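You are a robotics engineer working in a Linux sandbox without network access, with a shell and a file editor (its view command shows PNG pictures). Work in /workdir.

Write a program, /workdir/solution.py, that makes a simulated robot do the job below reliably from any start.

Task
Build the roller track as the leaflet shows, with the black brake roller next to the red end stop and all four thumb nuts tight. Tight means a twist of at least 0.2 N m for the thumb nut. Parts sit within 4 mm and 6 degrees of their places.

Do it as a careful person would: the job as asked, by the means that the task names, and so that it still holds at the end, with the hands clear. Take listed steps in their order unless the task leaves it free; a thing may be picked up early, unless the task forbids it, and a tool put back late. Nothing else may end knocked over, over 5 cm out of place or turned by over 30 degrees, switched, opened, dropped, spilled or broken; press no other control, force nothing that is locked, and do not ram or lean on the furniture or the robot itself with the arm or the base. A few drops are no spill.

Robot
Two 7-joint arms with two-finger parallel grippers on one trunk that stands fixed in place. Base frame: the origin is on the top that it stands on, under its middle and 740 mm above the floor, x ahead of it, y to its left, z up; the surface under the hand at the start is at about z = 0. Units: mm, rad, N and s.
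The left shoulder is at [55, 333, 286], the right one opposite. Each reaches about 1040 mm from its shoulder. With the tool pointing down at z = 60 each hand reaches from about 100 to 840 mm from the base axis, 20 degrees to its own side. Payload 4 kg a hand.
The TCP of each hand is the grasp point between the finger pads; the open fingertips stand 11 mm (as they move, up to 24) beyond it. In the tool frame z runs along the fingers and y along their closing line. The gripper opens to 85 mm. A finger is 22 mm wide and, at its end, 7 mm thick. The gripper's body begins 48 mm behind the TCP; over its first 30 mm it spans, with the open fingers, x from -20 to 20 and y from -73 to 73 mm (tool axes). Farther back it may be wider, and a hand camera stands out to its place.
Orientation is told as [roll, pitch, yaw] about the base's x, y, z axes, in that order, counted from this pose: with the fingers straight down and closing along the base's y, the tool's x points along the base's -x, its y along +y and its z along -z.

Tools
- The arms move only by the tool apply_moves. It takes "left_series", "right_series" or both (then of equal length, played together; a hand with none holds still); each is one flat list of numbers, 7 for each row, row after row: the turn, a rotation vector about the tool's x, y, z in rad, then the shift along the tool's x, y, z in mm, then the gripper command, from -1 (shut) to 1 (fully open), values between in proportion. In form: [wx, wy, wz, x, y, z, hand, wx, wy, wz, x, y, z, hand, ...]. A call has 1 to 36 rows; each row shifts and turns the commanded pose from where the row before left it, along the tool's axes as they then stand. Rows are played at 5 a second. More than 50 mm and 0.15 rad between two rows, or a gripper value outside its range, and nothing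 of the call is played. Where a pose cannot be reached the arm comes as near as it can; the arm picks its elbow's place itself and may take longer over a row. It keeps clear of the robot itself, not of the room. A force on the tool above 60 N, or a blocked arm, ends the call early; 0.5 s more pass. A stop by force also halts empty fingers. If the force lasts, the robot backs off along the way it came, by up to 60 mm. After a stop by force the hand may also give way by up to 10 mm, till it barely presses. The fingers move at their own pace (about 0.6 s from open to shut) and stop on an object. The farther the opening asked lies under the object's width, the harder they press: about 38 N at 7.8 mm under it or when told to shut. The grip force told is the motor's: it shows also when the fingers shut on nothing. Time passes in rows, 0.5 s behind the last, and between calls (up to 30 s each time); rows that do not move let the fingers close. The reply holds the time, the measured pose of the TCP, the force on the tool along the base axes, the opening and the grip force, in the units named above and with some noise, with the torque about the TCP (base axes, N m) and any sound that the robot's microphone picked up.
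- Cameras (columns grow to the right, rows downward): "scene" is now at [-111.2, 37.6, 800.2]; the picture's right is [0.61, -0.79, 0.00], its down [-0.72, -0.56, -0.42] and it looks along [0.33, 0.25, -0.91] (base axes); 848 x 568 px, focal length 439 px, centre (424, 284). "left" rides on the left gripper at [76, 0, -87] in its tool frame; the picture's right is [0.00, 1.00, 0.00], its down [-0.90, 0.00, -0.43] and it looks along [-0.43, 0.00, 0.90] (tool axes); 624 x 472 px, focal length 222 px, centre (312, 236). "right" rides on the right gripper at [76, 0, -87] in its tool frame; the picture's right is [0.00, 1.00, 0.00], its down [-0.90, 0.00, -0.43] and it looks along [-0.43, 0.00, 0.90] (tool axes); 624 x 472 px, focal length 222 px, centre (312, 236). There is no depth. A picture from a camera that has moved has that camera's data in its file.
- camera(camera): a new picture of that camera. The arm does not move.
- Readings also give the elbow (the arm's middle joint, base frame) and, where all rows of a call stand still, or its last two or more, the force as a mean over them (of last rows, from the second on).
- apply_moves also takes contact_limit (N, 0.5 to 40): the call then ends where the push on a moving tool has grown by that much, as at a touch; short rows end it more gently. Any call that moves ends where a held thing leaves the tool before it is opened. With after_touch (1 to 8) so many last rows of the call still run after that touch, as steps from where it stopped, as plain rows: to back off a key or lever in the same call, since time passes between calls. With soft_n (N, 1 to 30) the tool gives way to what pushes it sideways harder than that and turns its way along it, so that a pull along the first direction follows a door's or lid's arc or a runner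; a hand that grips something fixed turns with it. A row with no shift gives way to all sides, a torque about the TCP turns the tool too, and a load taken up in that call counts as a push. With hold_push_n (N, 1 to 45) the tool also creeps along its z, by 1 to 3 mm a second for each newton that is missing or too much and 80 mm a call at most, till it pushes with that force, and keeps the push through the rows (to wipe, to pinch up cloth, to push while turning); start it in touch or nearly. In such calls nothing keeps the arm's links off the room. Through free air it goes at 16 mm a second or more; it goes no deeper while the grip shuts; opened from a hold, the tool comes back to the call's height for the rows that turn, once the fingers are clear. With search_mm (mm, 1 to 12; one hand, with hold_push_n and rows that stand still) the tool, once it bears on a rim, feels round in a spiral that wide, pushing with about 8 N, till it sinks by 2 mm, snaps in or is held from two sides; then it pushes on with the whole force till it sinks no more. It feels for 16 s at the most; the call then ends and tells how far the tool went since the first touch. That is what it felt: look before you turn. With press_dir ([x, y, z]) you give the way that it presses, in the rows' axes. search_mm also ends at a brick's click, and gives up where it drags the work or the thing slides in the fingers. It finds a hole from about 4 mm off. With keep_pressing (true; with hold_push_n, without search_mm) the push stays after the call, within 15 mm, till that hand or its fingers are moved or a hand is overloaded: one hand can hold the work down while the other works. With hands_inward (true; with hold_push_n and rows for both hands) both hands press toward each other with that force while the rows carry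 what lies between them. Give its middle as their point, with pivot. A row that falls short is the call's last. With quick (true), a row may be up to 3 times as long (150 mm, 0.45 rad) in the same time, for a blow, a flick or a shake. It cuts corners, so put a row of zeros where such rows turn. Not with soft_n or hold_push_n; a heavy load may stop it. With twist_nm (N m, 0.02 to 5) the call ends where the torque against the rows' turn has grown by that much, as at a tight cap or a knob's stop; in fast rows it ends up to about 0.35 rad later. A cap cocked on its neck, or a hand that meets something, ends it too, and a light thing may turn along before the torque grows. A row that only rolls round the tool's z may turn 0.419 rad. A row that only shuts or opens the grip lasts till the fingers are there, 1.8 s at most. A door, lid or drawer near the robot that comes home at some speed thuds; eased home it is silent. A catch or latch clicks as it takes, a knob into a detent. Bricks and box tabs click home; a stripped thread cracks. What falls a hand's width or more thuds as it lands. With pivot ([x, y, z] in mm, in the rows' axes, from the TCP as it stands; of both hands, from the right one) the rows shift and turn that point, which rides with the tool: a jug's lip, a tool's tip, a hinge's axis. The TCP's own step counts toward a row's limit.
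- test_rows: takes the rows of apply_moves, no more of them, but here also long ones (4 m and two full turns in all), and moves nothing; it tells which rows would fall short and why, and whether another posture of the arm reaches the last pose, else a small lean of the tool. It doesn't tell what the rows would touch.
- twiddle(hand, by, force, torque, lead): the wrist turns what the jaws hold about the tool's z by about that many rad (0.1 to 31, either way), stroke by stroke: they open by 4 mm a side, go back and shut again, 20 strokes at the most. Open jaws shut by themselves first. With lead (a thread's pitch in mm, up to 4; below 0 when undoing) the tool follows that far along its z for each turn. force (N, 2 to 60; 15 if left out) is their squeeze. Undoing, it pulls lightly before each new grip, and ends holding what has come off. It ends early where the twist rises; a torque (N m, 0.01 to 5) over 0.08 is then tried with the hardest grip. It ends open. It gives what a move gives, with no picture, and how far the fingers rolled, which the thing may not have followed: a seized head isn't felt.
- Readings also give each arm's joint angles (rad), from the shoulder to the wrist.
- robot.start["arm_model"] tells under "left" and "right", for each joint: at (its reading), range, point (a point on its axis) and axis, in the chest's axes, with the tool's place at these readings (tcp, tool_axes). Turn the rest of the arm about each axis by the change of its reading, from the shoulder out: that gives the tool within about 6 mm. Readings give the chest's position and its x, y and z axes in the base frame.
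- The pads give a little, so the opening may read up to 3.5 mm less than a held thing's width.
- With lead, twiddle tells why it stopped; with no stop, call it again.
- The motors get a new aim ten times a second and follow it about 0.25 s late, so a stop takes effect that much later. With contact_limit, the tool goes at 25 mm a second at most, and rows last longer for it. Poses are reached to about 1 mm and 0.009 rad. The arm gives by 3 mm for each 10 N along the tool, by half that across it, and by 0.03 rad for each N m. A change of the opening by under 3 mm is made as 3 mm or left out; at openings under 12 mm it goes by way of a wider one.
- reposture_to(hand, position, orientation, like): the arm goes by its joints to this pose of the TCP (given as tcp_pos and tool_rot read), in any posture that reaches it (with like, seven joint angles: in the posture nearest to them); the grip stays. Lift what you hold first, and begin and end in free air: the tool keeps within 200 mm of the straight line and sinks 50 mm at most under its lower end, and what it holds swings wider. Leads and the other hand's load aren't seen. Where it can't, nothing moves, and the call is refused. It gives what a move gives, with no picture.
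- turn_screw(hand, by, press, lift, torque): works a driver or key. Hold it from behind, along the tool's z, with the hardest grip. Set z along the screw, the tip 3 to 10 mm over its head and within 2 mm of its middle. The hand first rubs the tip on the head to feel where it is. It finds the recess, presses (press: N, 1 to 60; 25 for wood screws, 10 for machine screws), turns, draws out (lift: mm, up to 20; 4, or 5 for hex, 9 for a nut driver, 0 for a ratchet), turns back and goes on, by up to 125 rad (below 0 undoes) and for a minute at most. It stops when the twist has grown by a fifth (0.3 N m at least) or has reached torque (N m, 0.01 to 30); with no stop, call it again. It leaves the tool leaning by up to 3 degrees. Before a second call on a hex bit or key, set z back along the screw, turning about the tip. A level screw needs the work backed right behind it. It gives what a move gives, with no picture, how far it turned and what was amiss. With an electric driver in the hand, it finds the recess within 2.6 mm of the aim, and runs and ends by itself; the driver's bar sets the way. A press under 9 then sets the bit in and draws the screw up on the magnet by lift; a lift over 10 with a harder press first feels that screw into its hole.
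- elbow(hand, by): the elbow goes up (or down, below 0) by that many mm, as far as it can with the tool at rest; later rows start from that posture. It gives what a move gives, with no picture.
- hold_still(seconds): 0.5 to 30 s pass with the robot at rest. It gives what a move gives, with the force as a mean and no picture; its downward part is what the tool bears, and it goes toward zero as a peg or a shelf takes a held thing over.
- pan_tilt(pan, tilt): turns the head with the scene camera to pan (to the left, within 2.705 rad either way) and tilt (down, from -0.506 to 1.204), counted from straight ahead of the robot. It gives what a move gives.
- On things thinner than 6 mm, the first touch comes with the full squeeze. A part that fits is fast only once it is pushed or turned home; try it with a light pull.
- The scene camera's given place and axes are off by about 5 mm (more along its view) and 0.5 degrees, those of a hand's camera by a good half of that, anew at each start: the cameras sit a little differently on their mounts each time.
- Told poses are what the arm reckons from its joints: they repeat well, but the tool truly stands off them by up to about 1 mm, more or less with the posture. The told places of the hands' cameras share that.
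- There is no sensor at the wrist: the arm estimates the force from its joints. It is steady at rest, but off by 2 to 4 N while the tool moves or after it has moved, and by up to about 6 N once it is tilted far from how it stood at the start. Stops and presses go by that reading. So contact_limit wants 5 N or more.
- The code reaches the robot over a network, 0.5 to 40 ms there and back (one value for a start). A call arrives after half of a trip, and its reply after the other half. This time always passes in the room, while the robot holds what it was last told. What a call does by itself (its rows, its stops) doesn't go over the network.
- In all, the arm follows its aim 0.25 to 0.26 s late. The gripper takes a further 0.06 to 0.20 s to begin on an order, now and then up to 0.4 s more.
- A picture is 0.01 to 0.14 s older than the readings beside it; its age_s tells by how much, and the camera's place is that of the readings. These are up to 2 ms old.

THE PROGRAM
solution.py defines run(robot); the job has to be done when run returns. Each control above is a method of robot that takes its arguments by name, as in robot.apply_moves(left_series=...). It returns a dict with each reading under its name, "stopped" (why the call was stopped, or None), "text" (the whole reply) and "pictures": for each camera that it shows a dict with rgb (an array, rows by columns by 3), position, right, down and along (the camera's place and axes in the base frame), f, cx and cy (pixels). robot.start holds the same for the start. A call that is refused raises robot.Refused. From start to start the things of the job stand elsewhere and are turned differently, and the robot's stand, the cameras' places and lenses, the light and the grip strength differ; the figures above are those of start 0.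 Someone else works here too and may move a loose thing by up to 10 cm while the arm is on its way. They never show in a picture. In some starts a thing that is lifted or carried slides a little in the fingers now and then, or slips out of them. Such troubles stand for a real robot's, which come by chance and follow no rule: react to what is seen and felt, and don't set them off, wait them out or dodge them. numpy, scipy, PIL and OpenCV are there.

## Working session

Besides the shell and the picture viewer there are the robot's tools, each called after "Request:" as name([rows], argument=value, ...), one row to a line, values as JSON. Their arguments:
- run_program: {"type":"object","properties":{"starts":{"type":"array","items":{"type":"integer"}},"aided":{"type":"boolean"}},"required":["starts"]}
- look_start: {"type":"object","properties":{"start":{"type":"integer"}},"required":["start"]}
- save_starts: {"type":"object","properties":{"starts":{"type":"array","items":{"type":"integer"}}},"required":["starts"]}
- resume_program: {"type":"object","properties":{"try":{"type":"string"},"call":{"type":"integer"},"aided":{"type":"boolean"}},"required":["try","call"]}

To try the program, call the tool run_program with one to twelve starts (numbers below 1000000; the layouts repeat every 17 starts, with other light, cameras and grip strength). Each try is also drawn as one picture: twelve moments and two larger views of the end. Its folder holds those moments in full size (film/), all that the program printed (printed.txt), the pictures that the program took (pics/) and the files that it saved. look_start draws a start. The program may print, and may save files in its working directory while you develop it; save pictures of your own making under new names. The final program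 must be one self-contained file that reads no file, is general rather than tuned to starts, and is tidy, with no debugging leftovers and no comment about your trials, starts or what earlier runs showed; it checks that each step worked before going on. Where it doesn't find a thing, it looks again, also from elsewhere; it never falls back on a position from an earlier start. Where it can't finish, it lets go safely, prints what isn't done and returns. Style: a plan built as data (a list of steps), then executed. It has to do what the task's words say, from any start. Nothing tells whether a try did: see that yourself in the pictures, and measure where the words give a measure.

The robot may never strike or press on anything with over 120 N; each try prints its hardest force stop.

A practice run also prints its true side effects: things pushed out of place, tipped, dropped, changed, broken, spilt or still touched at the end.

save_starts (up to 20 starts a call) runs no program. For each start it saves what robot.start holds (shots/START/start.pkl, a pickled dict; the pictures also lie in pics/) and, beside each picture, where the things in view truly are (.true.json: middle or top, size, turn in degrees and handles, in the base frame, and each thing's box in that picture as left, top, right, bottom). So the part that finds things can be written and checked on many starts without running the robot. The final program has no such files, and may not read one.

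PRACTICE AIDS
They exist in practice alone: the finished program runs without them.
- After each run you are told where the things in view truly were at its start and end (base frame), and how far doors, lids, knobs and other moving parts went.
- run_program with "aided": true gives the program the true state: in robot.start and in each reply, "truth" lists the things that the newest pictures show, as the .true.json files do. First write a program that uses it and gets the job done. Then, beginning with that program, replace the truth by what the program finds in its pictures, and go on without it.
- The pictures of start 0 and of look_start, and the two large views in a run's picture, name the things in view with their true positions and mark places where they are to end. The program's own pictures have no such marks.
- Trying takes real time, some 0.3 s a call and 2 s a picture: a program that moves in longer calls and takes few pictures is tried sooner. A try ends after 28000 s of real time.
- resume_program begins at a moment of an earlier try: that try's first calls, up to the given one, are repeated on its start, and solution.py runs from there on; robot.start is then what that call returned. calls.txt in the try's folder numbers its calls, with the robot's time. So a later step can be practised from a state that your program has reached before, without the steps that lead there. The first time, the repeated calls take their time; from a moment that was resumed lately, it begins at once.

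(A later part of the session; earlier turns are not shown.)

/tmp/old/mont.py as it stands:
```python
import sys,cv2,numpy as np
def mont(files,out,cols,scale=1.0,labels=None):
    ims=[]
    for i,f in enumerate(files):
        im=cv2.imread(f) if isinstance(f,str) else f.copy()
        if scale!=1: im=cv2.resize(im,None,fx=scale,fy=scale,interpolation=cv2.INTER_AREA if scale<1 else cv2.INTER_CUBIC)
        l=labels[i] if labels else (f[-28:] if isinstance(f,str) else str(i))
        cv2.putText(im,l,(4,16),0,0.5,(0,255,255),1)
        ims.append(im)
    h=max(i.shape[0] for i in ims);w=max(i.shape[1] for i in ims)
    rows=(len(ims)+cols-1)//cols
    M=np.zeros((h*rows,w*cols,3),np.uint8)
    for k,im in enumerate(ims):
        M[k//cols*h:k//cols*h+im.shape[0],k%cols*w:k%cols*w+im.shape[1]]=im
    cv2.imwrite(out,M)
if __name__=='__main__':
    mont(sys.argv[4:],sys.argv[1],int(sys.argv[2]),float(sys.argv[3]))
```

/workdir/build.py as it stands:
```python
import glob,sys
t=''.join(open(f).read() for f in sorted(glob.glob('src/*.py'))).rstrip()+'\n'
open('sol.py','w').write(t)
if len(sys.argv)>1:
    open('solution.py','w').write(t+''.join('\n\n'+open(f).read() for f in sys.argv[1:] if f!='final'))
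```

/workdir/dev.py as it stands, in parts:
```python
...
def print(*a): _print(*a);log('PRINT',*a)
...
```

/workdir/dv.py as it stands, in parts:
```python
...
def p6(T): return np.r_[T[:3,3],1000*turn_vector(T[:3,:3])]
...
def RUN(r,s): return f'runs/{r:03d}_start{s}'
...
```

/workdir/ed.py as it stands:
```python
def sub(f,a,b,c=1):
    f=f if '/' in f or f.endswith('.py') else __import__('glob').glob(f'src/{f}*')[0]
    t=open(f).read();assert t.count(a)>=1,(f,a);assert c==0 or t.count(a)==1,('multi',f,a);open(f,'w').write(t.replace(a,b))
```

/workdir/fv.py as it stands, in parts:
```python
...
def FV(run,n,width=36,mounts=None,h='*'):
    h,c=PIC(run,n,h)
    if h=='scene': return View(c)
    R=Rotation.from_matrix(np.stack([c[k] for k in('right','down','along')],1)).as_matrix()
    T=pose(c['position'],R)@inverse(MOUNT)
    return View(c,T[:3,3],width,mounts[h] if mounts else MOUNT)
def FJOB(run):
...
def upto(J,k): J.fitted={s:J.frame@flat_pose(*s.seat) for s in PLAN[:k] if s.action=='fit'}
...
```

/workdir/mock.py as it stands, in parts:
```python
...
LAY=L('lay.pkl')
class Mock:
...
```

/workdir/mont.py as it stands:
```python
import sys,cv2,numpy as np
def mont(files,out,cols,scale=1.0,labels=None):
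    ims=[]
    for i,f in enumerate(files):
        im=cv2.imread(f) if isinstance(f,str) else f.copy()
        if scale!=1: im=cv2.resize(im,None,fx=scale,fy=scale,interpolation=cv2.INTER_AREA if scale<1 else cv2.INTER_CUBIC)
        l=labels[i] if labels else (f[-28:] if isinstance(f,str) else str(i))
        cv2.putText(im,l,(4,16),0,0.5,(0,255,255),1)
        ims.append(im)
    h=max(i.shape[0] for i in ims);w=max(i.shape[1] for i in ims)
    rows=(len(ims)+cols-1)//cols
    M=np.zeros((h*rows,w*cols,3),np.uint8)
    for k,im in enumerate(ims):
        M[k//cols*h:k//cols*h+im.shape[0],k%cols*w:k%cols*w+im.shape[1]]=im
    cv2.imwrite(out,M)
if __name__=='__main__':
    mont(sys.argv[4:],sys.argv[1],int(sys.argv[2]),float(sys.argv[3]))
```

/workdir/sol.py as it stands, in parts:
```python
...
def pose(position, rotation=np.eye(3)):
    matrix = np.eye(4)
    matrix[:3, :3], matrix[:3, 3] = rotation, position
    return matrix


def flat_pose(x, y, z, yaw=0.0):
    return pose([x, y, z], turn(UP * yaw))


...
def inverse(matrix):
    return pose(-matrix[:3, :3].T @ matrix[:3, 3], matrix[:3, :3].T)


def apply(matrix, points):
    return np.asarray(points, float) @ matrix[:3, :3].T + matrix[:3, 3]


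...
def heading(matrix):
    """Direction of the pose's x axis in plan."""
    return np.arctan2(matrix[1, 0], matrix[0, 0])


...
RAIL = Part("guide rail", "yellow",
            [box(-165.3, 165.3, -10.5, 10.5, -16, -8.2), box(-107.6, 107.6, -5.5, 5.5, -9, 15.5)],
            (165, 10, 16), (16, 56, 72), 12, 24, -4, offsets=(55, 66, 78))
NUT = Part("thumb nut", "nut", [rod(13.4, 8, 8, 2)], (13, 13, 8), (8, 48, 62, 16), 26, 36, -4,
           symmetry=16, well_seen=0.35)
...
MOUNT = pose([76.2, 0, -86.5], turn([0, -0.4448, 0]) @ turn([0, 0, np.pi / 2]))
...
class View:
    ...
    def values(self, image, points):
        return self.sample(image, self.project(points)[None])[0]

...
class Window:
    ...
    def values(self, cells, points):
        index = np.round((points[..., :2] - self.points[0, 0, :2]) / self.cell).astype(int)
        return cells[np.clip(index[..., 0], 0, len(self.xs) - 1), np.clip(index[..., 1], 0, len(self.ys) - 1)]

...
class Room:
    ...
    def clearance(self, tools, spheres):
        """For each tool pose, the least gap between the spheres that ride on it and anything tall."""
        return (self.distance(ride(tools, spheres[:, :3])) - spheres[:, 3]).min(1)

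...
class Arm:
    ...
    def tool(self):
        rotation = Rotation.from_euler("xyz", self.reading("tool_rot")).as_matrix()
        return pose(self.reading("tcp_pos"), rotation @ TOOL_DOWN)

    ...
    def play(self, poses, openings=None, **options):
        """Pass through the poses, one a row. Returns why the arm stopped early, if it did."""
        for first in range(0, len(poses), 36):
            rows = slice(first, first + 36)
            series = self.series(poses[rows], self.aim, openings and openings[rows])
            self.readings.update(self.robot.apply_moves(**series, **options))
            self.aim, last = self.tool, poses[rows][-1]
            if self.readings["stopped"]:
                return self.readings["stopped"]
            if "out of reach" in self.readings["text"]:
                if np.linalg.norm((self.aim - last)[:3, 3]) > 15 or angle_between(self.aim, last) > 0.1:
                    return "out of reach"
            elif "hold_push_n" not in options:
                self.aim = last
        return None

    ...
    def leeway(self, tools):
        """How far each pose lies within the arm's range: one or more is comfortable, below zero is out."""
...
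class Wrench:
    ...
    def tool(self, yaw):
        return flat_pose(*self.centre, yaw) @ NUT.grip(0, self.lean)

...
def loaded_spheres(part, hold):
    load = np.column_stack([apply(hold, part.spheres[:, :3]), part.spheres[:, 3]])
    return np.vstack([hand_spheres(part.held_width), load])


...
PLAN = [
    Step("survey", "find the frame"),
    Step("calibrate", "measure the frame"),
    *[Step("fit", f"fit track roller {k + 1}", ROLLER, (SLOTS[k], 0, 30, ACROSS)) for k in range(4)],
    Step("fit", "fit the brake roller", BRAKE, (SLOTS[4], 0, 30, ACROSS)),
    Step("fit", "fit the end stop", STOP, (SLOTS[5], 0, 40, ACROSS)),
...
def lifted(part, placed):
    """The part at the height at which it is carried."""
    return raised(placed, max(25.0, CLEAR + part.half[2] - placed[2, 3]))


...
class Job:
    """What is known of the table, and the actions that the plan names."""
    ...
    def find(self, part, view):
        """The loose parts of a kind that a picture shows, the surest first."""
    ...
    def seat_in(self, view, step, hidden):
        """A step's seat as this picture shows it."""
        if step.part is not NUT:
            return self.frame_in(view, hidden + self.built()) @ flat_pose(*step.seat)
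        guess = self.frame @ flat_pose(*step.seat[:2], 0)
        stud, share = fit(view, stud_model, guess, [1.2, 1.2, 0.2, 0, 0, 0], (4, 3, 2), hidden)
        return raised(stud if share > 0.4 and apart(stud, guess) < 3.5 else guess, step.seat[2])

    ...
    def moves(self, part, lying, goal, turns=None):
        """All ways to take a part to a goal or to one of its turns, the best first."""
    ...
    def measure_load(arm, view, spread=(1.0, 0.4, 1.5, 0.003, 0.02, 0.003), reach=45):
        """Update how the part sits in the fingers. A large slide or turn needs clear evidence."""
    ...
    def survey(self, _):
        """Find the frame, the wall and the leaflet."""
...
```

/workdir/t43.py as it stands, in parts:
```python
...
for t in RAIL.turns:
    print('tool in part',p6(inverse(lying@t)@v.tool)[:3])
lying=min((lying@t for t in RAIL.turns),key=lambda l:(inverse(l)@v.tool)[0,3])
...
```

Request:
run_program(starts=[2010,2120,2106,2118,2019,2028,2136,2107])

```text
start 2010: the program ran to its end; ended at 887 s after 516 calls; force stops 0; side effects: none; picture: runs/078_start2010/film.png
truly, at the start (base frame, mm): track roller middle [383.0, 825.0, 22.0], turned 75.0 degrees; track roller middle [372.0, 784.0, 22.0], turned 75.0 degrees; track roller middle [350.0, 701.0, 22.0], turned 75.0 degrees; track roller middle [339.0, 659.0, 22.0], turned 75.0 degrees; brake roller middle [362.0, 747.0, 22.0], turned 75.0 degrees; end stop middle [425.0, 29.0, 26.0], turned -71.0 degrees; guide rail middle [299.0, 215.0, 16.0], turned 175.0 degrees; guide rail middle [353.0, 132.0, 16.0], turned -176.0 degrees; thumb nut middle [87.0, 140.0, 8.0], turned -157.0 degrees; thumb nut middle [143.0, 128.0, 8.0], turned 90.0 degrees; thumb nut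 middle [239.0, 21.0, 8.0], turned 146.0 degrees; thumb nut middle [297.0, 15.0, 8.0], turned 113.0 degrees; roller rest middle [362.0, 745.0, 6.0], turned -105.0 degrees; network card middle [380.0, -100.0, 26.0], turned -90.0 degrees; roll guide middle [285.0, -75.0, 27.0], turned -90.0 degrees; roll guide middle [285.0, -125.0, 27.0], turned -90.0 degrees
truly, at the end (base frame, mm): track roller middle [305.0, 396.0, 30.0], turned 90.0 degrees; track roller middle [305.0, 445.0, 30.0], turned 90.0 degrees; track roller middle [305.0, 495.0, 30.0], turned 90.0 degrees; track roller middle [305.0, 545.0, 30.0], turned 90.0 degrees; brake roller middle [305.0, 345.0, 30.0], turned -90.0 degrees; end stop middle [305.0, 305.0, 40.0], turned -90.0 degrees; guide rail middle [236.0, 419.0, 56.0], turned -90.0 degrees; guide rail middle [373.0, 421.0, 56.0], turned -90.0 degrees; thumb nut middle [237.0, 268.0, 56.0], turned 163.0 degrees; thumb nut middle [373.0, 268.0, 56.0], turned 79.0 degrees; thumb nut middle [373.0, 572.0, 56.0], turned 130.0 degrees; thumb nut middle [237.0, 572.0, 56.0], turned -172.0 degrees; spare printer cover middle [375.0, -695.0, 32.0], turned -90.0 degrees; battery pack middle [225.0, -730.0, 28.0], turned -90.0 degrees; bearing clip middle [215.0, -670.0, 9.0], turned -90.0 degrees; bearing clip middle [215.0, -615.0, 9.0], turned -90.0 degrees
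fit thumb nut 3: stopped in row 8 (left hand): the held thing left the tool; the commanded pose is now the measured one
The track is built.

start 2120: the program ran to its end; ended at 1029 s after 564 calls; force stops 0; side effects: none; picture: runs/078_start2120/film.png
truly, at the start (base frame, mm): track roller middle [263.0, 946.0, 22.0], turned 110.0 degrees; track roller middle [277.0, 906.0, 22.0], turned 110.0 degrees; track roller middle [307.0, 825.0, 22.0], turned 110.0 degrees; track roller middle [322.0, 785.0, 22.0], turned 110.0 degrees; brake roller middle [290.0, 871.0, 22.0], turned 110.0 degrees; end stop middle [407.0, 172.0, 26.0], turned 156.0 degrees; guide rail middle [438.0, 514.0, 16.0], turned -96.0 degrees; guide rail middle [383.0, 312.0, 16.0], turned 0.0 degrees; thumb nut middle [40.0, 183.0, 8.0], turned 7.0 degrees; thumb nut middle [191.0, 99.0, 8.0], turned -12.0 degrees; thumb nut middle [200.0, 194.0, 8.0], turned 81.0 degrees; thumb nut middle [247.0, 257.0, 8.0], turned 62.0 degrees; network card middle [380.0, 0.0, 26.0], turned -90.0 degrees; roll guide middle [285.0, 25.0, 27.0], turned -90.0 degrees; roll guide middle [285.0, -25.0, 27.0], turned -90.0 degrees; narrow label roll middle [405.0, -155.0, 37.0], turned 0.0 degrees
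truly, at the end (base frame, mm): track roller middle [305.0, 546.0, 30.0], turned 90.0 degrees; track roller middle [306.0, 496.0, 30.0], turned 90.0 degrees; track roller middle [304.0, 596.0, 30.0], turned 90.0 degrees; track roller middle [306.0, 646.0, 30.0], turned 90.0 degrees; brake roller middle [304.0, 445.0, 30.0], turned 90.0 degrees; end stop middle [305.0, 405.0, 40.0], turned 90.0 degrees; guide rail middle [373.0, 519.0, 56.0], turned -90.0 degrees; guide rail middle [237.0, 520.0, 56.0], turned 90.0 degrees; thumb nut middle [237.0, 368.0, 56.0], turned -63.0 degrees; thumb nut middle [237.0, 672.0, 56.0], turned -105.0 degrees; thumb nut middle [373.0, 672.0, 56.0], turned -18.0 degrees; thumb nut middle [373.0, 368.0, 56.0], turned -95.0 degrees; battery pack middle [225.0, -630.0, 28.0], turned -90.0 degrees; spare printer cover middle [375.0, -595.0, 32.0], turned -90.0 degrees; bearing clip middle [215.0, -570.0, 9.0], turned -90.0 degrees; bearing clip middle [215.0, -515.0, 9.0], turned -90.0 degrees
fit thumb nut 1: stopped in row 10 (left hand): the held thing left the tool; the commanded pose is now the measured one
The track is built.

start 2106: the program ran to its end; ended at 822 s after 492 calls; force stops 0; side effects: none; picture: runs/078_start2106/film.png
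truly, at the start (base frame, mm): track roller middle [107.0, 209.0, 22.0], turned 136.0 degrees; track roller middle [138.0, 179.0, 22.0], turned 136.0 degrees; track roller middle [200.0, 119.0, 22.0], turned 136.0 degrees; track roller middle [231.0, 89.0, 22.0], turned 136.0 degrees; brake roller middle [165.0, 153.0, 22.0], turned 136.0 degrees; end stop middle [733.0, -306.0, 26.0], turned -6.0 degrees; guide rail middle [370.0, -397.0, 16.0], turned -140.0 degrees; guide rail middle [565.0, -322.0, 16.0], turned 45.0 degrees; thumb nut middle [347.0, -503.0, 8.0], turned -36.0 degrees; thumb nut middle [523.0, -599.0, 8.0], turned 96.0 degrees; thumb nut middle [525.0, -467.0, 8.0], turned 140.0 degrees; thumb nut middle [649.0, -364.0, 8.0], turned -166.0 degrees; leaflet middle [515.0, 77.0, 133.0], turned -45.0 degrees; roll guide middle [643.0, -523.0, 27.0], turned -45.0 degrees; peel bar middle [601.0, -594.0, 14.0], turned -45.0 degrees; roll guide middle [679.0, -559.0, 27.0], turned -45.0 degrees
truly, at the end (base frame, mm): track roller middle [325.0, -176.0, 30.0], turned -45.0 degrees; track roller middle [290.0, -141.0, 30.0], turned -45.0 degrees; track roller middle [254.0, -106.0, 30.0], turned 135.0 degrees; track roller middle [219.0, -71.0, 30.0], turned 135.0 degrees; brake roller middle [360.0, -213.0, 30.0], turned 135.0 degrees; end stop middle [390.0, -240.0, 40.0], turned -45.0 degrees; guide rail middle [260.0, -207.0, 56.0], turned -45.0 degrees; guide rail middle [356.0, -111.0, 56.0], turned 135.0 degrees; thumb nut middle [152.0, -100.0, 56.0], turned -30.0 degrees; thumb nut middle [248.0, -4.0, 56.0], turned 146.0 degrees; thumb nut middle [367.0, -315.0, 56.0], turned 124.0 degrees; thumb nut middle [463.0, -218.0, 56.0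], turned -178.0 degrees
The track is built.

start 2118: the program ran to its end; ended at 876 s after 510 calls; force stops 0; side effects: none; picture: runs/078_start2118/film.png
truly, at the start (base frame, mm): track roller middle [342.0, 493.0, 22.0], turned 65.0 degrees; track roller middle [324.0, 454.0, 22.0], turned 65.0 degrees; track roller middle [287.0, 376.0, 22.0], turned 65.0 degrees; track roller middle [269.0, 337.0, 22.0], turned 65.0 degrees; brake roller middle [308.0, 420.0, 22.0], turned 65.0 degrees; end stop middle [396.0, -285.0, 26.0], turned -56.0 degrees; guide rail middle [340.0, -145.0, 16.0], turned 0.0 degrees; guide rail middle [340.0, -197.0, 16.0], turned 0.0 degrees; thumb nut middle [124.0, -137.0, 8.0], turned 79.0 degrees; thumb nut middle [162.0, -331.0, 8.0], turned 64.0 degrees; thumb nut middle [254.0, -263.0, 8.0], turned 118.0 degrees; thumb nut middle [472.0, -405.0, 8.0], turned -88.0 degrees; leaflet middle [560.0, 98.0, 133.0], turned -91.0 degrees; roller rest middle [307.0, 417.0, 6.0], turned -115.0 degrees
truly, at the end (base frame, mm): track roller middle [306.0, 196.0, 30.0], turned 90.0 degrees; track roller middle [306.0, 146.0, 30.0], turned 90.0 degrees; track roller middle [304.0, 45.0, 30.0], turned 90.0 degrees; track roller middle [306.0, 95.0, 30.0], turned 90.0 degrees; brake roller middle [306.0, -5.0, 30.0], turned 90.0 degrees; end stop middle [305.0, -45.0, 40.0], turned -90.0 degrees; guide rail middle [237.0, 71.0, 56.0], turned -90.0 degrees; guide rail middle [373.0, 71.0, 56.0], turned 90.0 degrees; thumb nut middle [373.0, 222.0, 56.0], turned 104.0 degrees; thumb nut middle [373.0, -82.0, 56.0], turned 62.0 degrees; thumb nut middle [237.0, 222.0, 56.0], turned 30.0 degrees; thumb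 nut middle [237.0, -82.0, 56.0], turned -89.0 degrees; yellow route label middle [266.0, 756.0, 75.0], turned -90.0 degrees; purple route label middle [266.0, 817.0, 75.0], turned -90.0 degrees; narrow label roll middle [405.0, -605.0, 37.0], turned 0.0 degrees; print head middle [305.0, -605.0, 19.0], turned -90.0 degrees
The track is built.

start 2019: the program ran to its end; ended at 992 s after 597 calls; force stops 0; side effects: none; picture: runs/078_start2019/film.png
truly, at the start (base frame, mm): track roller middle [296.0, 422.0, 22.0], turned 99.0 degrees; track roller middle [303.0, 380.0, 22.0], turned 99.0 degrees; track roller middle [317.0, 295.0, 22.0], turned 99.0 degrees; track roller middle [324.0, 253.0, 22.0], turned 99.0 degrees; brake roller middle [309.0, 343.0, 22.0], turned 99.0 degrees; end stop middle [410.0, -323.0, 26.0], turned -91.0 degrees; guide rail middle [217.0, -187.0, 16.0], turned -4.0 degrees; guide rail middle [351.0, -252.0, 16.0], turned -2.0 degrees; thumb nut middle [12.0, -216.0, 8.0], turned -61.0 degrees; thumb nut middle [145.0, -283.0, 8.0], turned 163.0 degrees; thumb nut middle [161.0, -351.0, 8.0], turned 99.0 degrees; thumb nut middle [265.0, -345.0, 8.0], turned 106.0 degrees; leaflet middle [559.0, 61.0, 133.0], turned -89.0 degrees; roller rest middle [310.0, 340.0, 6.0], turned -81.0 degrees
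truly, at the end (base frame, mm): track roller middle [256.0, -5.0, 30.0], turned 90.0 degrees; track roller middle [255.0, 45.0, 30.0], turned 90.0 degrees; track roller middle [255.0, 95.0, 30.0], turned 90.0 degrees; track roller middle [254.0, 146.0, 30.0], turned 90.0 degrees; brake roller middle [256.0, -55.0, 30.0], turned 90.0 degrees; end stop middle [254.0, -95.0, 40.0], turned -90.0 degrees; guide rail middle [187.0, 21.0, 56.0], turned 90.0 degrees; guide rail middle [323.0, 20.0, 56.0], turned -90.0 degrees; thumb nut middle [323.0, -132.0, 56.0], turned -89.0 degrees; thumb nut middle [323.0, 172.0, 56.0], turned 32.0 degrees; thumb nut middle [187.0, -132.0, 56.0], turned 33.0 degrees; thumb nut middle [187.0, 172.0, 56.0], turned -39.0 degrees; purple route label middle [216.0, 767.0, 75.0], turned -90.0 degrees; yellow route label middle [216.0, 706.0, 75.0], turned -90.0 degrees; narrow label roll middle [355.0, -655.0, 37.0], turned 0.0 degrees; print head middle [255.0, -655.0, 19.0], turned -90.0 degrees
fit guide rail 2: stopped in row 7 (left hand): the held thing left the tool; the commanded pose is now the measured one
The track is built.

start 2028: the program ran to its end; ended at 957 s after 537 calls; force stops 0; side effects: none; picture: runs/078_start2028/film.png
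truly, at the start (base frame, mm): track roller middle [143.0, 811.0, 22.0], turned 127.0 degrees; track roller middle [169.0, 776.0, 22.0], turned 127.0 degrees; track roller middle [221.0, 707.0, 22.0], turned 127.0 degrees; track roller middle [247.0, 673.0, 22.0], turned 127.0 degrees; brake roller middle [192.0, 746.0, 22.0], turned 127.0 degrees; end stop middle [338.0, 37.0, 26.0], turned -172.0 degrees; guide rail middle [328.0, 205.0, 16.0], turned -1.0 degrees; guide rail middle [307.0, 152.0, 16.0], turned -1.0 degrees; thumb nut middle [98.0, 63.0, 8.0], turned -175.0 degrees; thumb nut middle [168.0, 86.0, 8.0], turned -2.0 degrees; thumb nut middle [286.0, 53.0, 8.0], turned 86.0 degrees; thumb nut middle [288.0, 5.0, 8.0], turned 83.0 degrees; network card middle [330.0, -100.0, 26.0], turned -90.0 degrees; roll guide middle [235.0, -75.0, 27.0], turned -90.0 degrees; roller rest middle [193.0, 744.0, 6.0], turned -53.0 degrees; roll guide middle [235.0, -125.0, 27.0], turned -90.0 degrees
truly, at the end (base frame, mm): track roller middle [255.0, 396.0, 30.0], turned 90.0 degrees; track roller middle [255.0, 445.0, 30.0], turned 90.0 degrees; track roller middle [255.0, 496.0, 30.0], turned 90.0 degrees; track roller middle [256.0, 546.0, 30.0], turned 90.0 degrees; brake roller middle [254.0, 345.0, 30.0], turned 90.0 degrees; end stop middle [255.0, 305.0, 40.0], turned -90.0 degrees; guide rail middle [187.0, 421.0, 56.0], turned 90.0 degrees; guide rail middle [323.0, 421.0, 56.0], turned 90.0 degrees; thumb nut middle [323.0, 268.0, 56.0], turned 78.0 degrees; thumb nut middle [187.0, 268.0, 56.0], turned -79.0 degrees; thumb nut middle [187.0, 572.0, 56.0], turned 148.0 degrees; thumb nut middle [323.0, 572.0, 56.0], turned 75.0 degrees; spare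 printer cover middle [325.0, -695.0, 32.0], turned -90.0 degrees; battery pack middle [175.0, -730.0, 28.0], turned -90.0 degrees; bearing clip middle [165.0, -670.0, 9.0], turned -90.0 degrees; bearing clip middle [165.0, -615.0, 9.0], turned -90.0 degrees
The track is built.

start 2136: the program ran to its end; ended at 838 s after 506 calls; force stops 0; side effects: none; picture: runs/078_start2136/film.png
truly, at the start (base frame, mm): track roller middle [382.0, 506.0, 22.0], turned 80.0 degrees; track roller middle [375.0, 463.0, 22.0], turned 80.0 degrees; track roller middle [360.0, 378.0, 22.0], turned 80.0 degrees; track roller middle [353.0, 336.0, 22.0], turned 80.0 degrees; brake roller middle [368.0, 426.0, 22.0], turned 80.0 degrees; end stop middle [393.0, -277.0, 26.0], turned -87.0 degrees; guide rail middle [345.0, -145.0, 16.0], turned -5.0 degrees; guide rail middle [379.0, -211.0, 16.0], turned 2.0 degrees; thumb nut middle [63.0, -101.0, 8.0], turned -158.0 degrees; thumb nut middle [71.0, -208.0, 8.0], turned -167.0 degrees; thumb nut middle [157.0, -234.0, 8.0], turned 104.0 degrees; thumb nut middle [185.0, -289.0, 8.0], turned -103.0 degrees; roller rest middle [368.0, 423.0, 6.0], turned -100.0 degrees; leaflet middle [592.0, 201.0, 133.0], turned -88.0 degrees
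truly, at the end (base frame, mm): track roller middle [305.0, 46.0, 30.0], turned 90.0 degrees; track roller middle [305.0, 95.0, 30.0], turned 90.0 degrees; track roller middle [304.0, 145.0, 30.0], turned 90.0 degrees; track roller middle [305.0, 196.0, 30.0], turned 90.0 degrees; brake roller middle [304.0, -5.0, 30.0], turned 90.0 degrees; end stop middle [305.0, -45.0, 40.0], turned -90.0 degrees; guide rail middle [237.0, 69.0, 56.0], turned -90.0 degrees; guide rail middle [372.0, 71.0, 56.0], turned 90.0 degrees; thumb nut middle [237.0, 222.0, 56.0], turned 123.0 degrees; thumb nut middle [373.0, 222.0, 56.0], turned 53.0 degrees; thumb nut middle [237.0, -82.0, 56.0], turned 82.0 degrees; thumb nut middle [373.0, -82.0, 56.0], turned -100.0 degrees; yellow route label middle [266.0, 756.0, 75.0], turned -90.0 degrees; purple route label middle [266.0, 817.0, 75.0], turned -90.0 degrees; narrow label roll middle [405.0, -605.0, 37.0], turned 0.0 degrees; print head middle [305.0, -605.0, 19.0], turned -90.0 degrees
fit the end stop: stopped in row 4 (left hand): the held thing left the tool; the commanded pose is now the measured one
The track is built.

start 2107: the program ran to its end; ended at 958 s after 565 calls; force stops 0; side effects: none; picture: runs/078_start2107/film.png
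truly, at the start (base frame, mm): track roller middle [440.0, 378.0, 22.0], turned 70.0 degrees; track roller middle [425.0, 338.0, 22.0], turned 70.0 degrees; track roller middle [396.0, 257.0, 22.0], turned 70.0 degrees; track roller middle [381.0, 217.0, 22.0], turned 70.0 degrees; brake roller middle [412.0, 302.0, 22.0], turned 70.0 degrees; end stop middle [542.0, -380.0, 26.0], turned -85.0 degrees; guide rail middle [302.0, -225.0, 16.0], turned -174.0 degrees; guide rail middle [387.0, -293.0, 16.0], turned -1.0 degrees; thumb nut middle [158.0, -363.0, 8.0], turned -101.0 degrees; thumb nut middle [206.0, -460.0, 8.0], turned 120.0 degrees; thumb nut middle [213.0, -396.0, 8.0], turned 89.0 degrees; thumb nut middle [388.0, -413.0, 8.0], turned 38.0 degrees; roller rest middle [411.0, 300.0, 6.0], turned -110.0 degrees; leaflet middle [611.0, -45.0, 133.0], turned -89.0 degrees
truly, at the end (base frame, mm): track roller middle [306.0, -55.0, 30.0], turned 90.0 degrees; track roller middle [305.0, -5.0, 30.0], turned 90.0 degrees; track roller middle [305.0, 45.0, 30.0], turned 90.0 degrees; track roller middle [306.0, 95.0, 30.0], turned 90.0 degrees; brake roller middle [305.0, -105.0, 30.0], turned 90.0 degrees; end stop middle [304.0, -145.0, 40.0], turned -90.0 degrees; guide rail middle [236.0, -29.0, 56.0], turned 90.0 degrees; guide rail middle [372.0, -30.0, 56.0], turned 90.0 degrees; thumb nut middle [373.0, -182.0, 56.0], turned -102.0 degrees; thumb nut middle [237.0, -182.0, 56.0], turned 74.0 degrees; thumb nut middle [373.0, 122.0, 56.0], turned 0.0 degrees; thumb nut middle [237.0, 122.0, 56.0], turned 81.0 degrees; purple route label middle [266.0, 717.0, 75.0], turned -90.0 degrees; yellow route label middle [266.0, 656.0, 75.0], turned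 -90.0 degrees; label dispenser middle [301.0, 778.0, 38.0], turned -90.0 degrees; narrow label roll middle [405.0, -705.0, 37.0], turned 0.0 degrees
fit guide rail 1: the guide rail did not go into its seat
fit guide rail 2: the guide rail is not in its seat
The track is built.
```

```bash
cd /workdir; ls runs/078_start2107/pics/*.png | xargs -n1 basename | sed -n '34,75p' | tr '\n' ' '; sed -n 125,250p runs/078_start2107/calls.txt | sed 's/apply_moves/m/; s/ s / /' | tr '\n' ';'
```

```text
133_right.png 136_right.png 145_right.png 148_right.png 153_right.png 156_right.png 167_right.png 177_right.png 189_right.png 195_right.png 197_right.png 200_right.png 202_right.png 209_right.png 211_right.png 221_right.png 223_right.png 227_right.png 229_right.png 236_right.png 238_right.png 247_right.png 249_right.png 253_right.png 255_right.png 258_right.png 260_right.png 267_right.png 270_right.png 277_right.png 280_right.png 284_right.png 290_right.png 292_right.png 301_right.png 353_right.png 356_right.png 361_right.png 363_right.png 369_right.png 372_right.png 420_right.png 125 163.8 camera;126 164.1 test_rows;127 165.1 m;128 167.0 m;129 167.9 m;130 167.9 camera;131 172.3 m;132 172.4 camera;133 173.3 m;134 174.4 m;135 175.5 m;136 176.6 m;137 178.3 m;138 179.6 m;139 196.3 m;140 197.4 m;141 198.8 m;142 198.8 camera;143 199.8 m;144 200.9 m;145 202.4 m;146 203.8 m;147 215.1 m;148 218.0 m;149 219.1 m;150 220.7 m;151 220.7 camera;152 221.7 m;153 222.8 m;154 223.9 m;155 225.1 m;156 226.5 m;157 227.9 m;158 238.7 m;159 239.8 m;160 243.9 m;161 243.9 camera;162 248.1 m;163 248.8 m;164 250.4 m;165 251.7 m;166 251.7 camera;167 255.1 m;168 255.1 camera;169 257.8 test_rows;170 261.2 m;171 261.2 camera;172 262.5 m;173 262.5 camera;174 263.9 m;175 264.6 test_rows;176 265.5 m;177 267.4 m;178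 268.6 m;179 268.6 camera;180 273.0 m;181 273.0 camera;182 273.9 m;183 275.0 m;184 277.0 m;185 278.4 m;186 286.0 m;187 289.0 m;188 290.3 m;189 291.2 m;190 291.2 camera;191 292.6 m;192 292.6 camera;193 293.9 m;194 295.7 test_rows;195 299.1 m;196 299.1 camera;197 300.4 m;198 300.4 camera;199 301.7 m;200 302.4 test_rows;201 303.4 m;202 305.1 m;203 306.2 m;204 306.2 camera;205 310.6 m;206 310.6 camera;207 311.4 m;208 312.5 m;209 313.7 m;210 315.6 m;211 318.5 m;212 319.9 m;213 320.8 m;214 320.8 camera;215 322.1 m;216 322.1 camera;217 323.5 m;218 324.5 m;219 325.4 m;220 325.4 camera;221 327.4 m;222 327.5 camera;223 329.1 test_rows;224 330.4 m;225 330.4 camera;226 331.9 m;227 331.9 camera;228 333.2 m;229 335.5 test_rows;230 336.3 m;231 338.1 m;232 339.4 m;233 339.4 camera;234 340.6 m;235 342.1 m;236 342.1 camera;237 342.9 m;238 344.1 m;239 346.3 m;240 349.3 m;241 351.6 m;242 352.6 m;243 352.6 camera;244 353.9 m;245 353.9 camera;246 355.3 m;247 355.8 test_rows;248 359.1 m;249 359.1 camera;250 359.3 test_rows;
```

```bash
cd /workdir && P=runs/078_start2107/pics; python3 mont.py v/a.png 4 0.72 $P/{148,153,156,167,177,189,209,211,221,223,238,247}_right.png; cat > t51.py <<'E'
from fv import *
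run=RUN(78,2107);J=FJOB(run);upto(J,8);st=PLAN[8]
v0=FV(run,148,24,J.mounts);J.room.bare[:]=1
v=FV(run,153,12,J.mounts);arm=J.arms[1]
lying=min((p.pose@t for p in J.find(RAIL,v0) for t in RAIL.turns),key=lambda l:abs((inverse(l)@v.tool)[1,3])*9+(inverse(l)@v.tool)[0,3])
print('tool in part',p6(inverse(lying)@v.tool)[:3],'lean',(inverse(lying)@v.tool)[0,2])
arm.load=RAIL,inverse(v.tool)@lying;h0=arm.load[1]
J.measure_load(arm,v,[1.5,0.4,0.3,0.002,0.004,0.003],110);print(153,p6(inverse(h0)@arm.load[1]))
for n in(156,167,177):
    v=FV(run,n,12,J.mounts);J.measure_load(arm,v);hold=arm.load[1]
    seat=J.seat_in(v,st,[(RAIL.body,v.tool@hold)])
    print(n,p6(inverse(h0)@hold),'seat',p6(inverse(J.frame@flat_pose(*st.seat))@seat))
print(J.frame[:3,3],heading(J.frame),[p6(inverse(MOUNT)@m) for m in J.mounts.values()])
E
python3 t51.py
```

```text
tool in part [-55.75   0.5   20.42] lean -0.0020471141902382553
153 [ 0.65  0.56  0.15  0.14  3.65 -3.35]
156 [-7.66  1.44 -6.74  0.94 61.75  2.65] seat [ 0.41  0.51  0.52  0.    0.   -1.21]
167 [-7.61  1.73 -6.05  1.07 93.55  3.2 ] seat [ 0.09  0.7   0.38  0.    0.   -1.93]
177 [ -7.5    1.98  -5.12   1.22 152.37   4.7 ] seat [ 0.2   0.56  0.46  0.    0.   -1.58]
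[305.46 -29.06  -0.05] -1.573260042683907 [array([ 1.34, -0.78,  0.55,  2.43, -1.6 ,  1.58]), array([-0.9 ,  2.7 ,  3.53,  4.74, -0.28,  0.22])]
```

View /workdir/v/a.png

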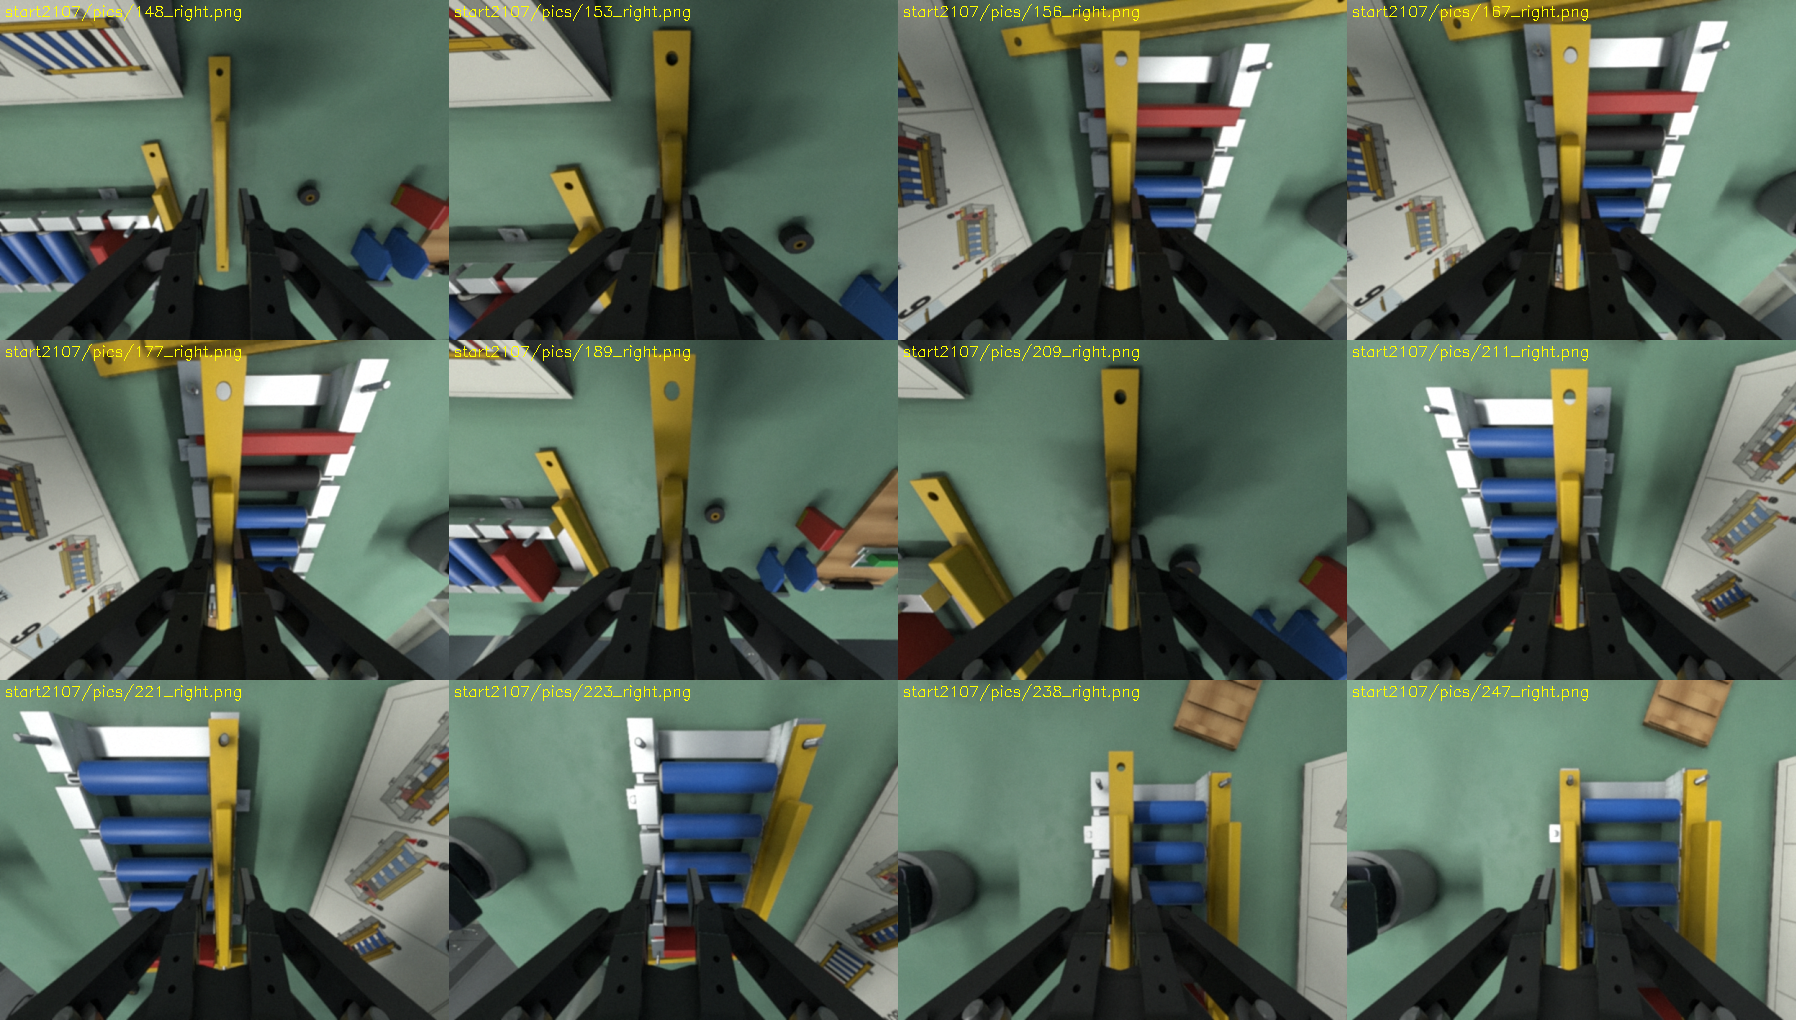

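```bash
cd /workdir && python3 - <<'E'
from ed import sub
sub('60','''        hover = pose(-24 * outward) @ lifted(part, move.goal) @ flat_pose(22 * (part is NUT), 0, 0)
''','''        back = {NUT: 22, RAIL: 40}.get(part, 0)    # so the stud shows, and the other rail is not behind a rail's end
        hover = pose(-24 * outward) @ lifted(part, move.goal) @ flat_pose(back, 0, 0)
''')
E
python3 build.py && cat > t52.py <<'E'
# rail hover: clearance, leeway, and where the held end's background lies, for all rail moves of the mock
import sys
exec(open('mock.py').read().split('for n in map')[0])
for n in list(range(17))+list(range(2000,2034)):
    r=Mock(n);J=Job(r);r.job=J;J.survey(None);o=[]
    rails=[flat_pose(*x['centre'],np.radians(x['yaw'])) for x in LAY[n%17]['things'] if x['name']==RAIL.name]
    for st in PLAN[8:10]:
        goal=J.frame@flat_pose(*st.seat);res=[]
        for l in rails:
            for m in J.moves(RAIL,l,goal)[:3]:
                outward=J.frame[:3,1]*np.sign(st.seat[1]);row=[]
                for back in(0,40):
                    h=pose(-24*outward)@lifted(RAIL,m.goal)@flat_pose(back,0,0);t=h@m.grip
                    eye=(t@MOUNT)[:3,3];e=apply(h,[-165,0,-8]);g=eye+(e-eye)*eye[2]/(eye[2]-e[2])
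                    row+=[J.room.clearance(t[None],loaded_spheres(RAIL,inverse(m.grip)))[0],m.arm.leeway(t[None])[0],abs(apply(inverse(J.frame),g)[0])]
                res.append(row)
        res=np.array(res);o.append(f'gap {res[:,0].min():.0f}->{res[:,3].min():.0f} lee {res[:,1].min():.2f}->{res[:,4].min():.2f} bg {res[:,2].max():.0f}->{res[:,5].max():.0f}')
    print(n,' | '.join(o))
E
python3 t52.py | head -34
```

```text
0 gap 164->163 lee 1.04->1.02 bg 206->166 | gap 80->75 lee 0.18->0.15 bg 219->179
1 gap 114->119 lee 1.23->1.09 bg 206->166 | gap 135->132 lee 0.93->0.78 bg 206->166
2 gap 129->132 lee 0.48->0.44 bg 206->166 | gap 79->87 lee 0.36->0.45 bg 219->179
3 gap 138->141 lee 1.25->1.11 bg 219->179 | gap 122->127 lee 1.50->1.05 bg 206->166
4 gap 111->112 lee 1.18->1.18 bg 206->166 | gap 85->96 lee -0.08->-0.71 bg 184->144
5 gap 102->105 lee 0.62->0.68 bg 206->166 | gap 84->84 lee 0.69->0.23 bg 168->128
6 gap 150->151 lee 1.23->1.34 bg 206->166 | gap 132->132 lee 0.93->0.55 bg 193->153
7 gap 100->91 lee 1.30->1.53 bg 206->166 | gap 109->124 lee 0.77->0.81 bg 206->166
8 gap 123->124 lee 0.47->0.42 bg 206->166 | gap 79->84 lee 0.25->0.21 bg 219->179
9 gap 77->72 lee 2.48->2.30 bg 193->153 | gap 126->127 lee 1.50->1.80 bg 193->153
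10 gap 111->111 lee 2.52->2.27 bg 206->166 | gap 130->136 lee 1.57->1.76 bg 206->166
11 gap 146->148 lee 1.28->1.13 bg 206->166 | gap 124->132 lee 1.34->1.70 bg 206->166
12 gap 143->143 lee 1.35->1.20 bg 206->166 | gap 132->138 lee 0.90->0.91 bg 206->166
13 gap 158->158 lee 2.12->1.86 bg 206->166 | gap 70->70 lee 1.58->1.11 bg 206->166
14 gap 145->116 lee 1.74->1.80 bg 219->179 | gap 104->66 lee 0.89->0.73 bg 219->179
15 gap 142->115 lee 1.85->1.82 bg 206->166 | gap 94->57 lee 0.84->0.68 bg 193->153
16 gap 162->162 lee 1.11->0.98 bg 219->179 | gap 123->122 lee 1.84->1.41 bg 219->179
2000 gap 147->148 lee 2.45->2.22 bg 206->166 | gap 122->128 lee 1.49->1.72 bg 206->166
2001 gap 138->139 lee 1.28->1.13 bg 206->166 | gap 130->128 lee 0.92->0.82 bg 206->166
2002 gap 156->156 lee 2.18->1.93 bg 206->166 | gap 78->78 lee 1.69->1.22 bg 206->166
2003 gap 146->119 lee 1.87->1.85 bg 206->166 | gap 97->61 lee 0.89->0.73 bg 193->153
2004 gap 146->119 lee 1.86->1.83 bg 206->166 | gap 99->62 lee 0.87->0.70 bg 193->153
2005 gap 154->154 lee 0.93->0.83 bg 219->179 | gap 131->130 lee 1.91->1.48 bg 219->179
2006 gap 163->163 lee 0.22->-0.38 bg 206->166 | gap 79->75 lee 0.17->0.15 bg 219->179
2007 gap 113->116 lee 1.21->1.07 bg 206->166 | gap 137->136 lee 0.91->0.77 bg 206->166
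2008 gap 132->135 lee 0.47->0.43 bg 206->166 | gap 79->85 lee 0.36->0.42 bg 219->179
2009 gap 141->144 lee 1.23->1.09 bg 219->179 | gap 122->124 lee 1.46->1.78 bg 193->153
2010 gap 111->111 lee 1.18->1.19 bg 206->166 | gap 107->99 lee 0.04->0.37 bg 219->179
2011 gap 98->101 lee 0.72->0.79 bg 206->166 | gap 88->88 lee 0.82->0.36 bg 168->128
2012 gap 154->155 lee 1.16->1.33 bg 206->166 | gap 128->128 lee 0.84->0.47 bg 193->153
2013 gap 99->90 lee 1.34->1.51 bg 206->166 | gap 105->121 lee 0.71->0.77 bg 206->166
2014 gap 119->120 lee 0.48->0.44 bg 206->166 | gap 83->89 lee 0.26->0.22 bg 219->179
2015 gap 77->72 lee 2.52->2.27 bg 193->153 | gap 126->128 lee 1.57->1.77 bg 193->153
2016 gap 107->109 lee 2.49->2.29 bg 206->166 | gap 130->135 lee 1.50->1.79 bg 206->166
```

```bash
cd /workdir; diff src/60_job.py src_final4/60_job.py; for f in src/*.py; do cmp $f src_final4/$(basename $f); done; wc -l solution.py; cmp solution.py solution_final4.py && echo same
```

```text
548,549c548
<         back = {NUT: 22, RAIL: 40}.get(part, 0)    # so the stud shows, and the other rail is not behind a rail's end
<         hover = pose(-24 * outward) @ lifted(part, move.goal) @ flat_pose(back, 0, 0)
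---
>         hover = pose(-24 * outward) @ lifted(part, move.goal) @ flat_pose(22 * (part is NUT), 0, 0)
src/60_job.py src_final4/60_job.py differ: byte 30382, line 548
1947 solution.py
same
```

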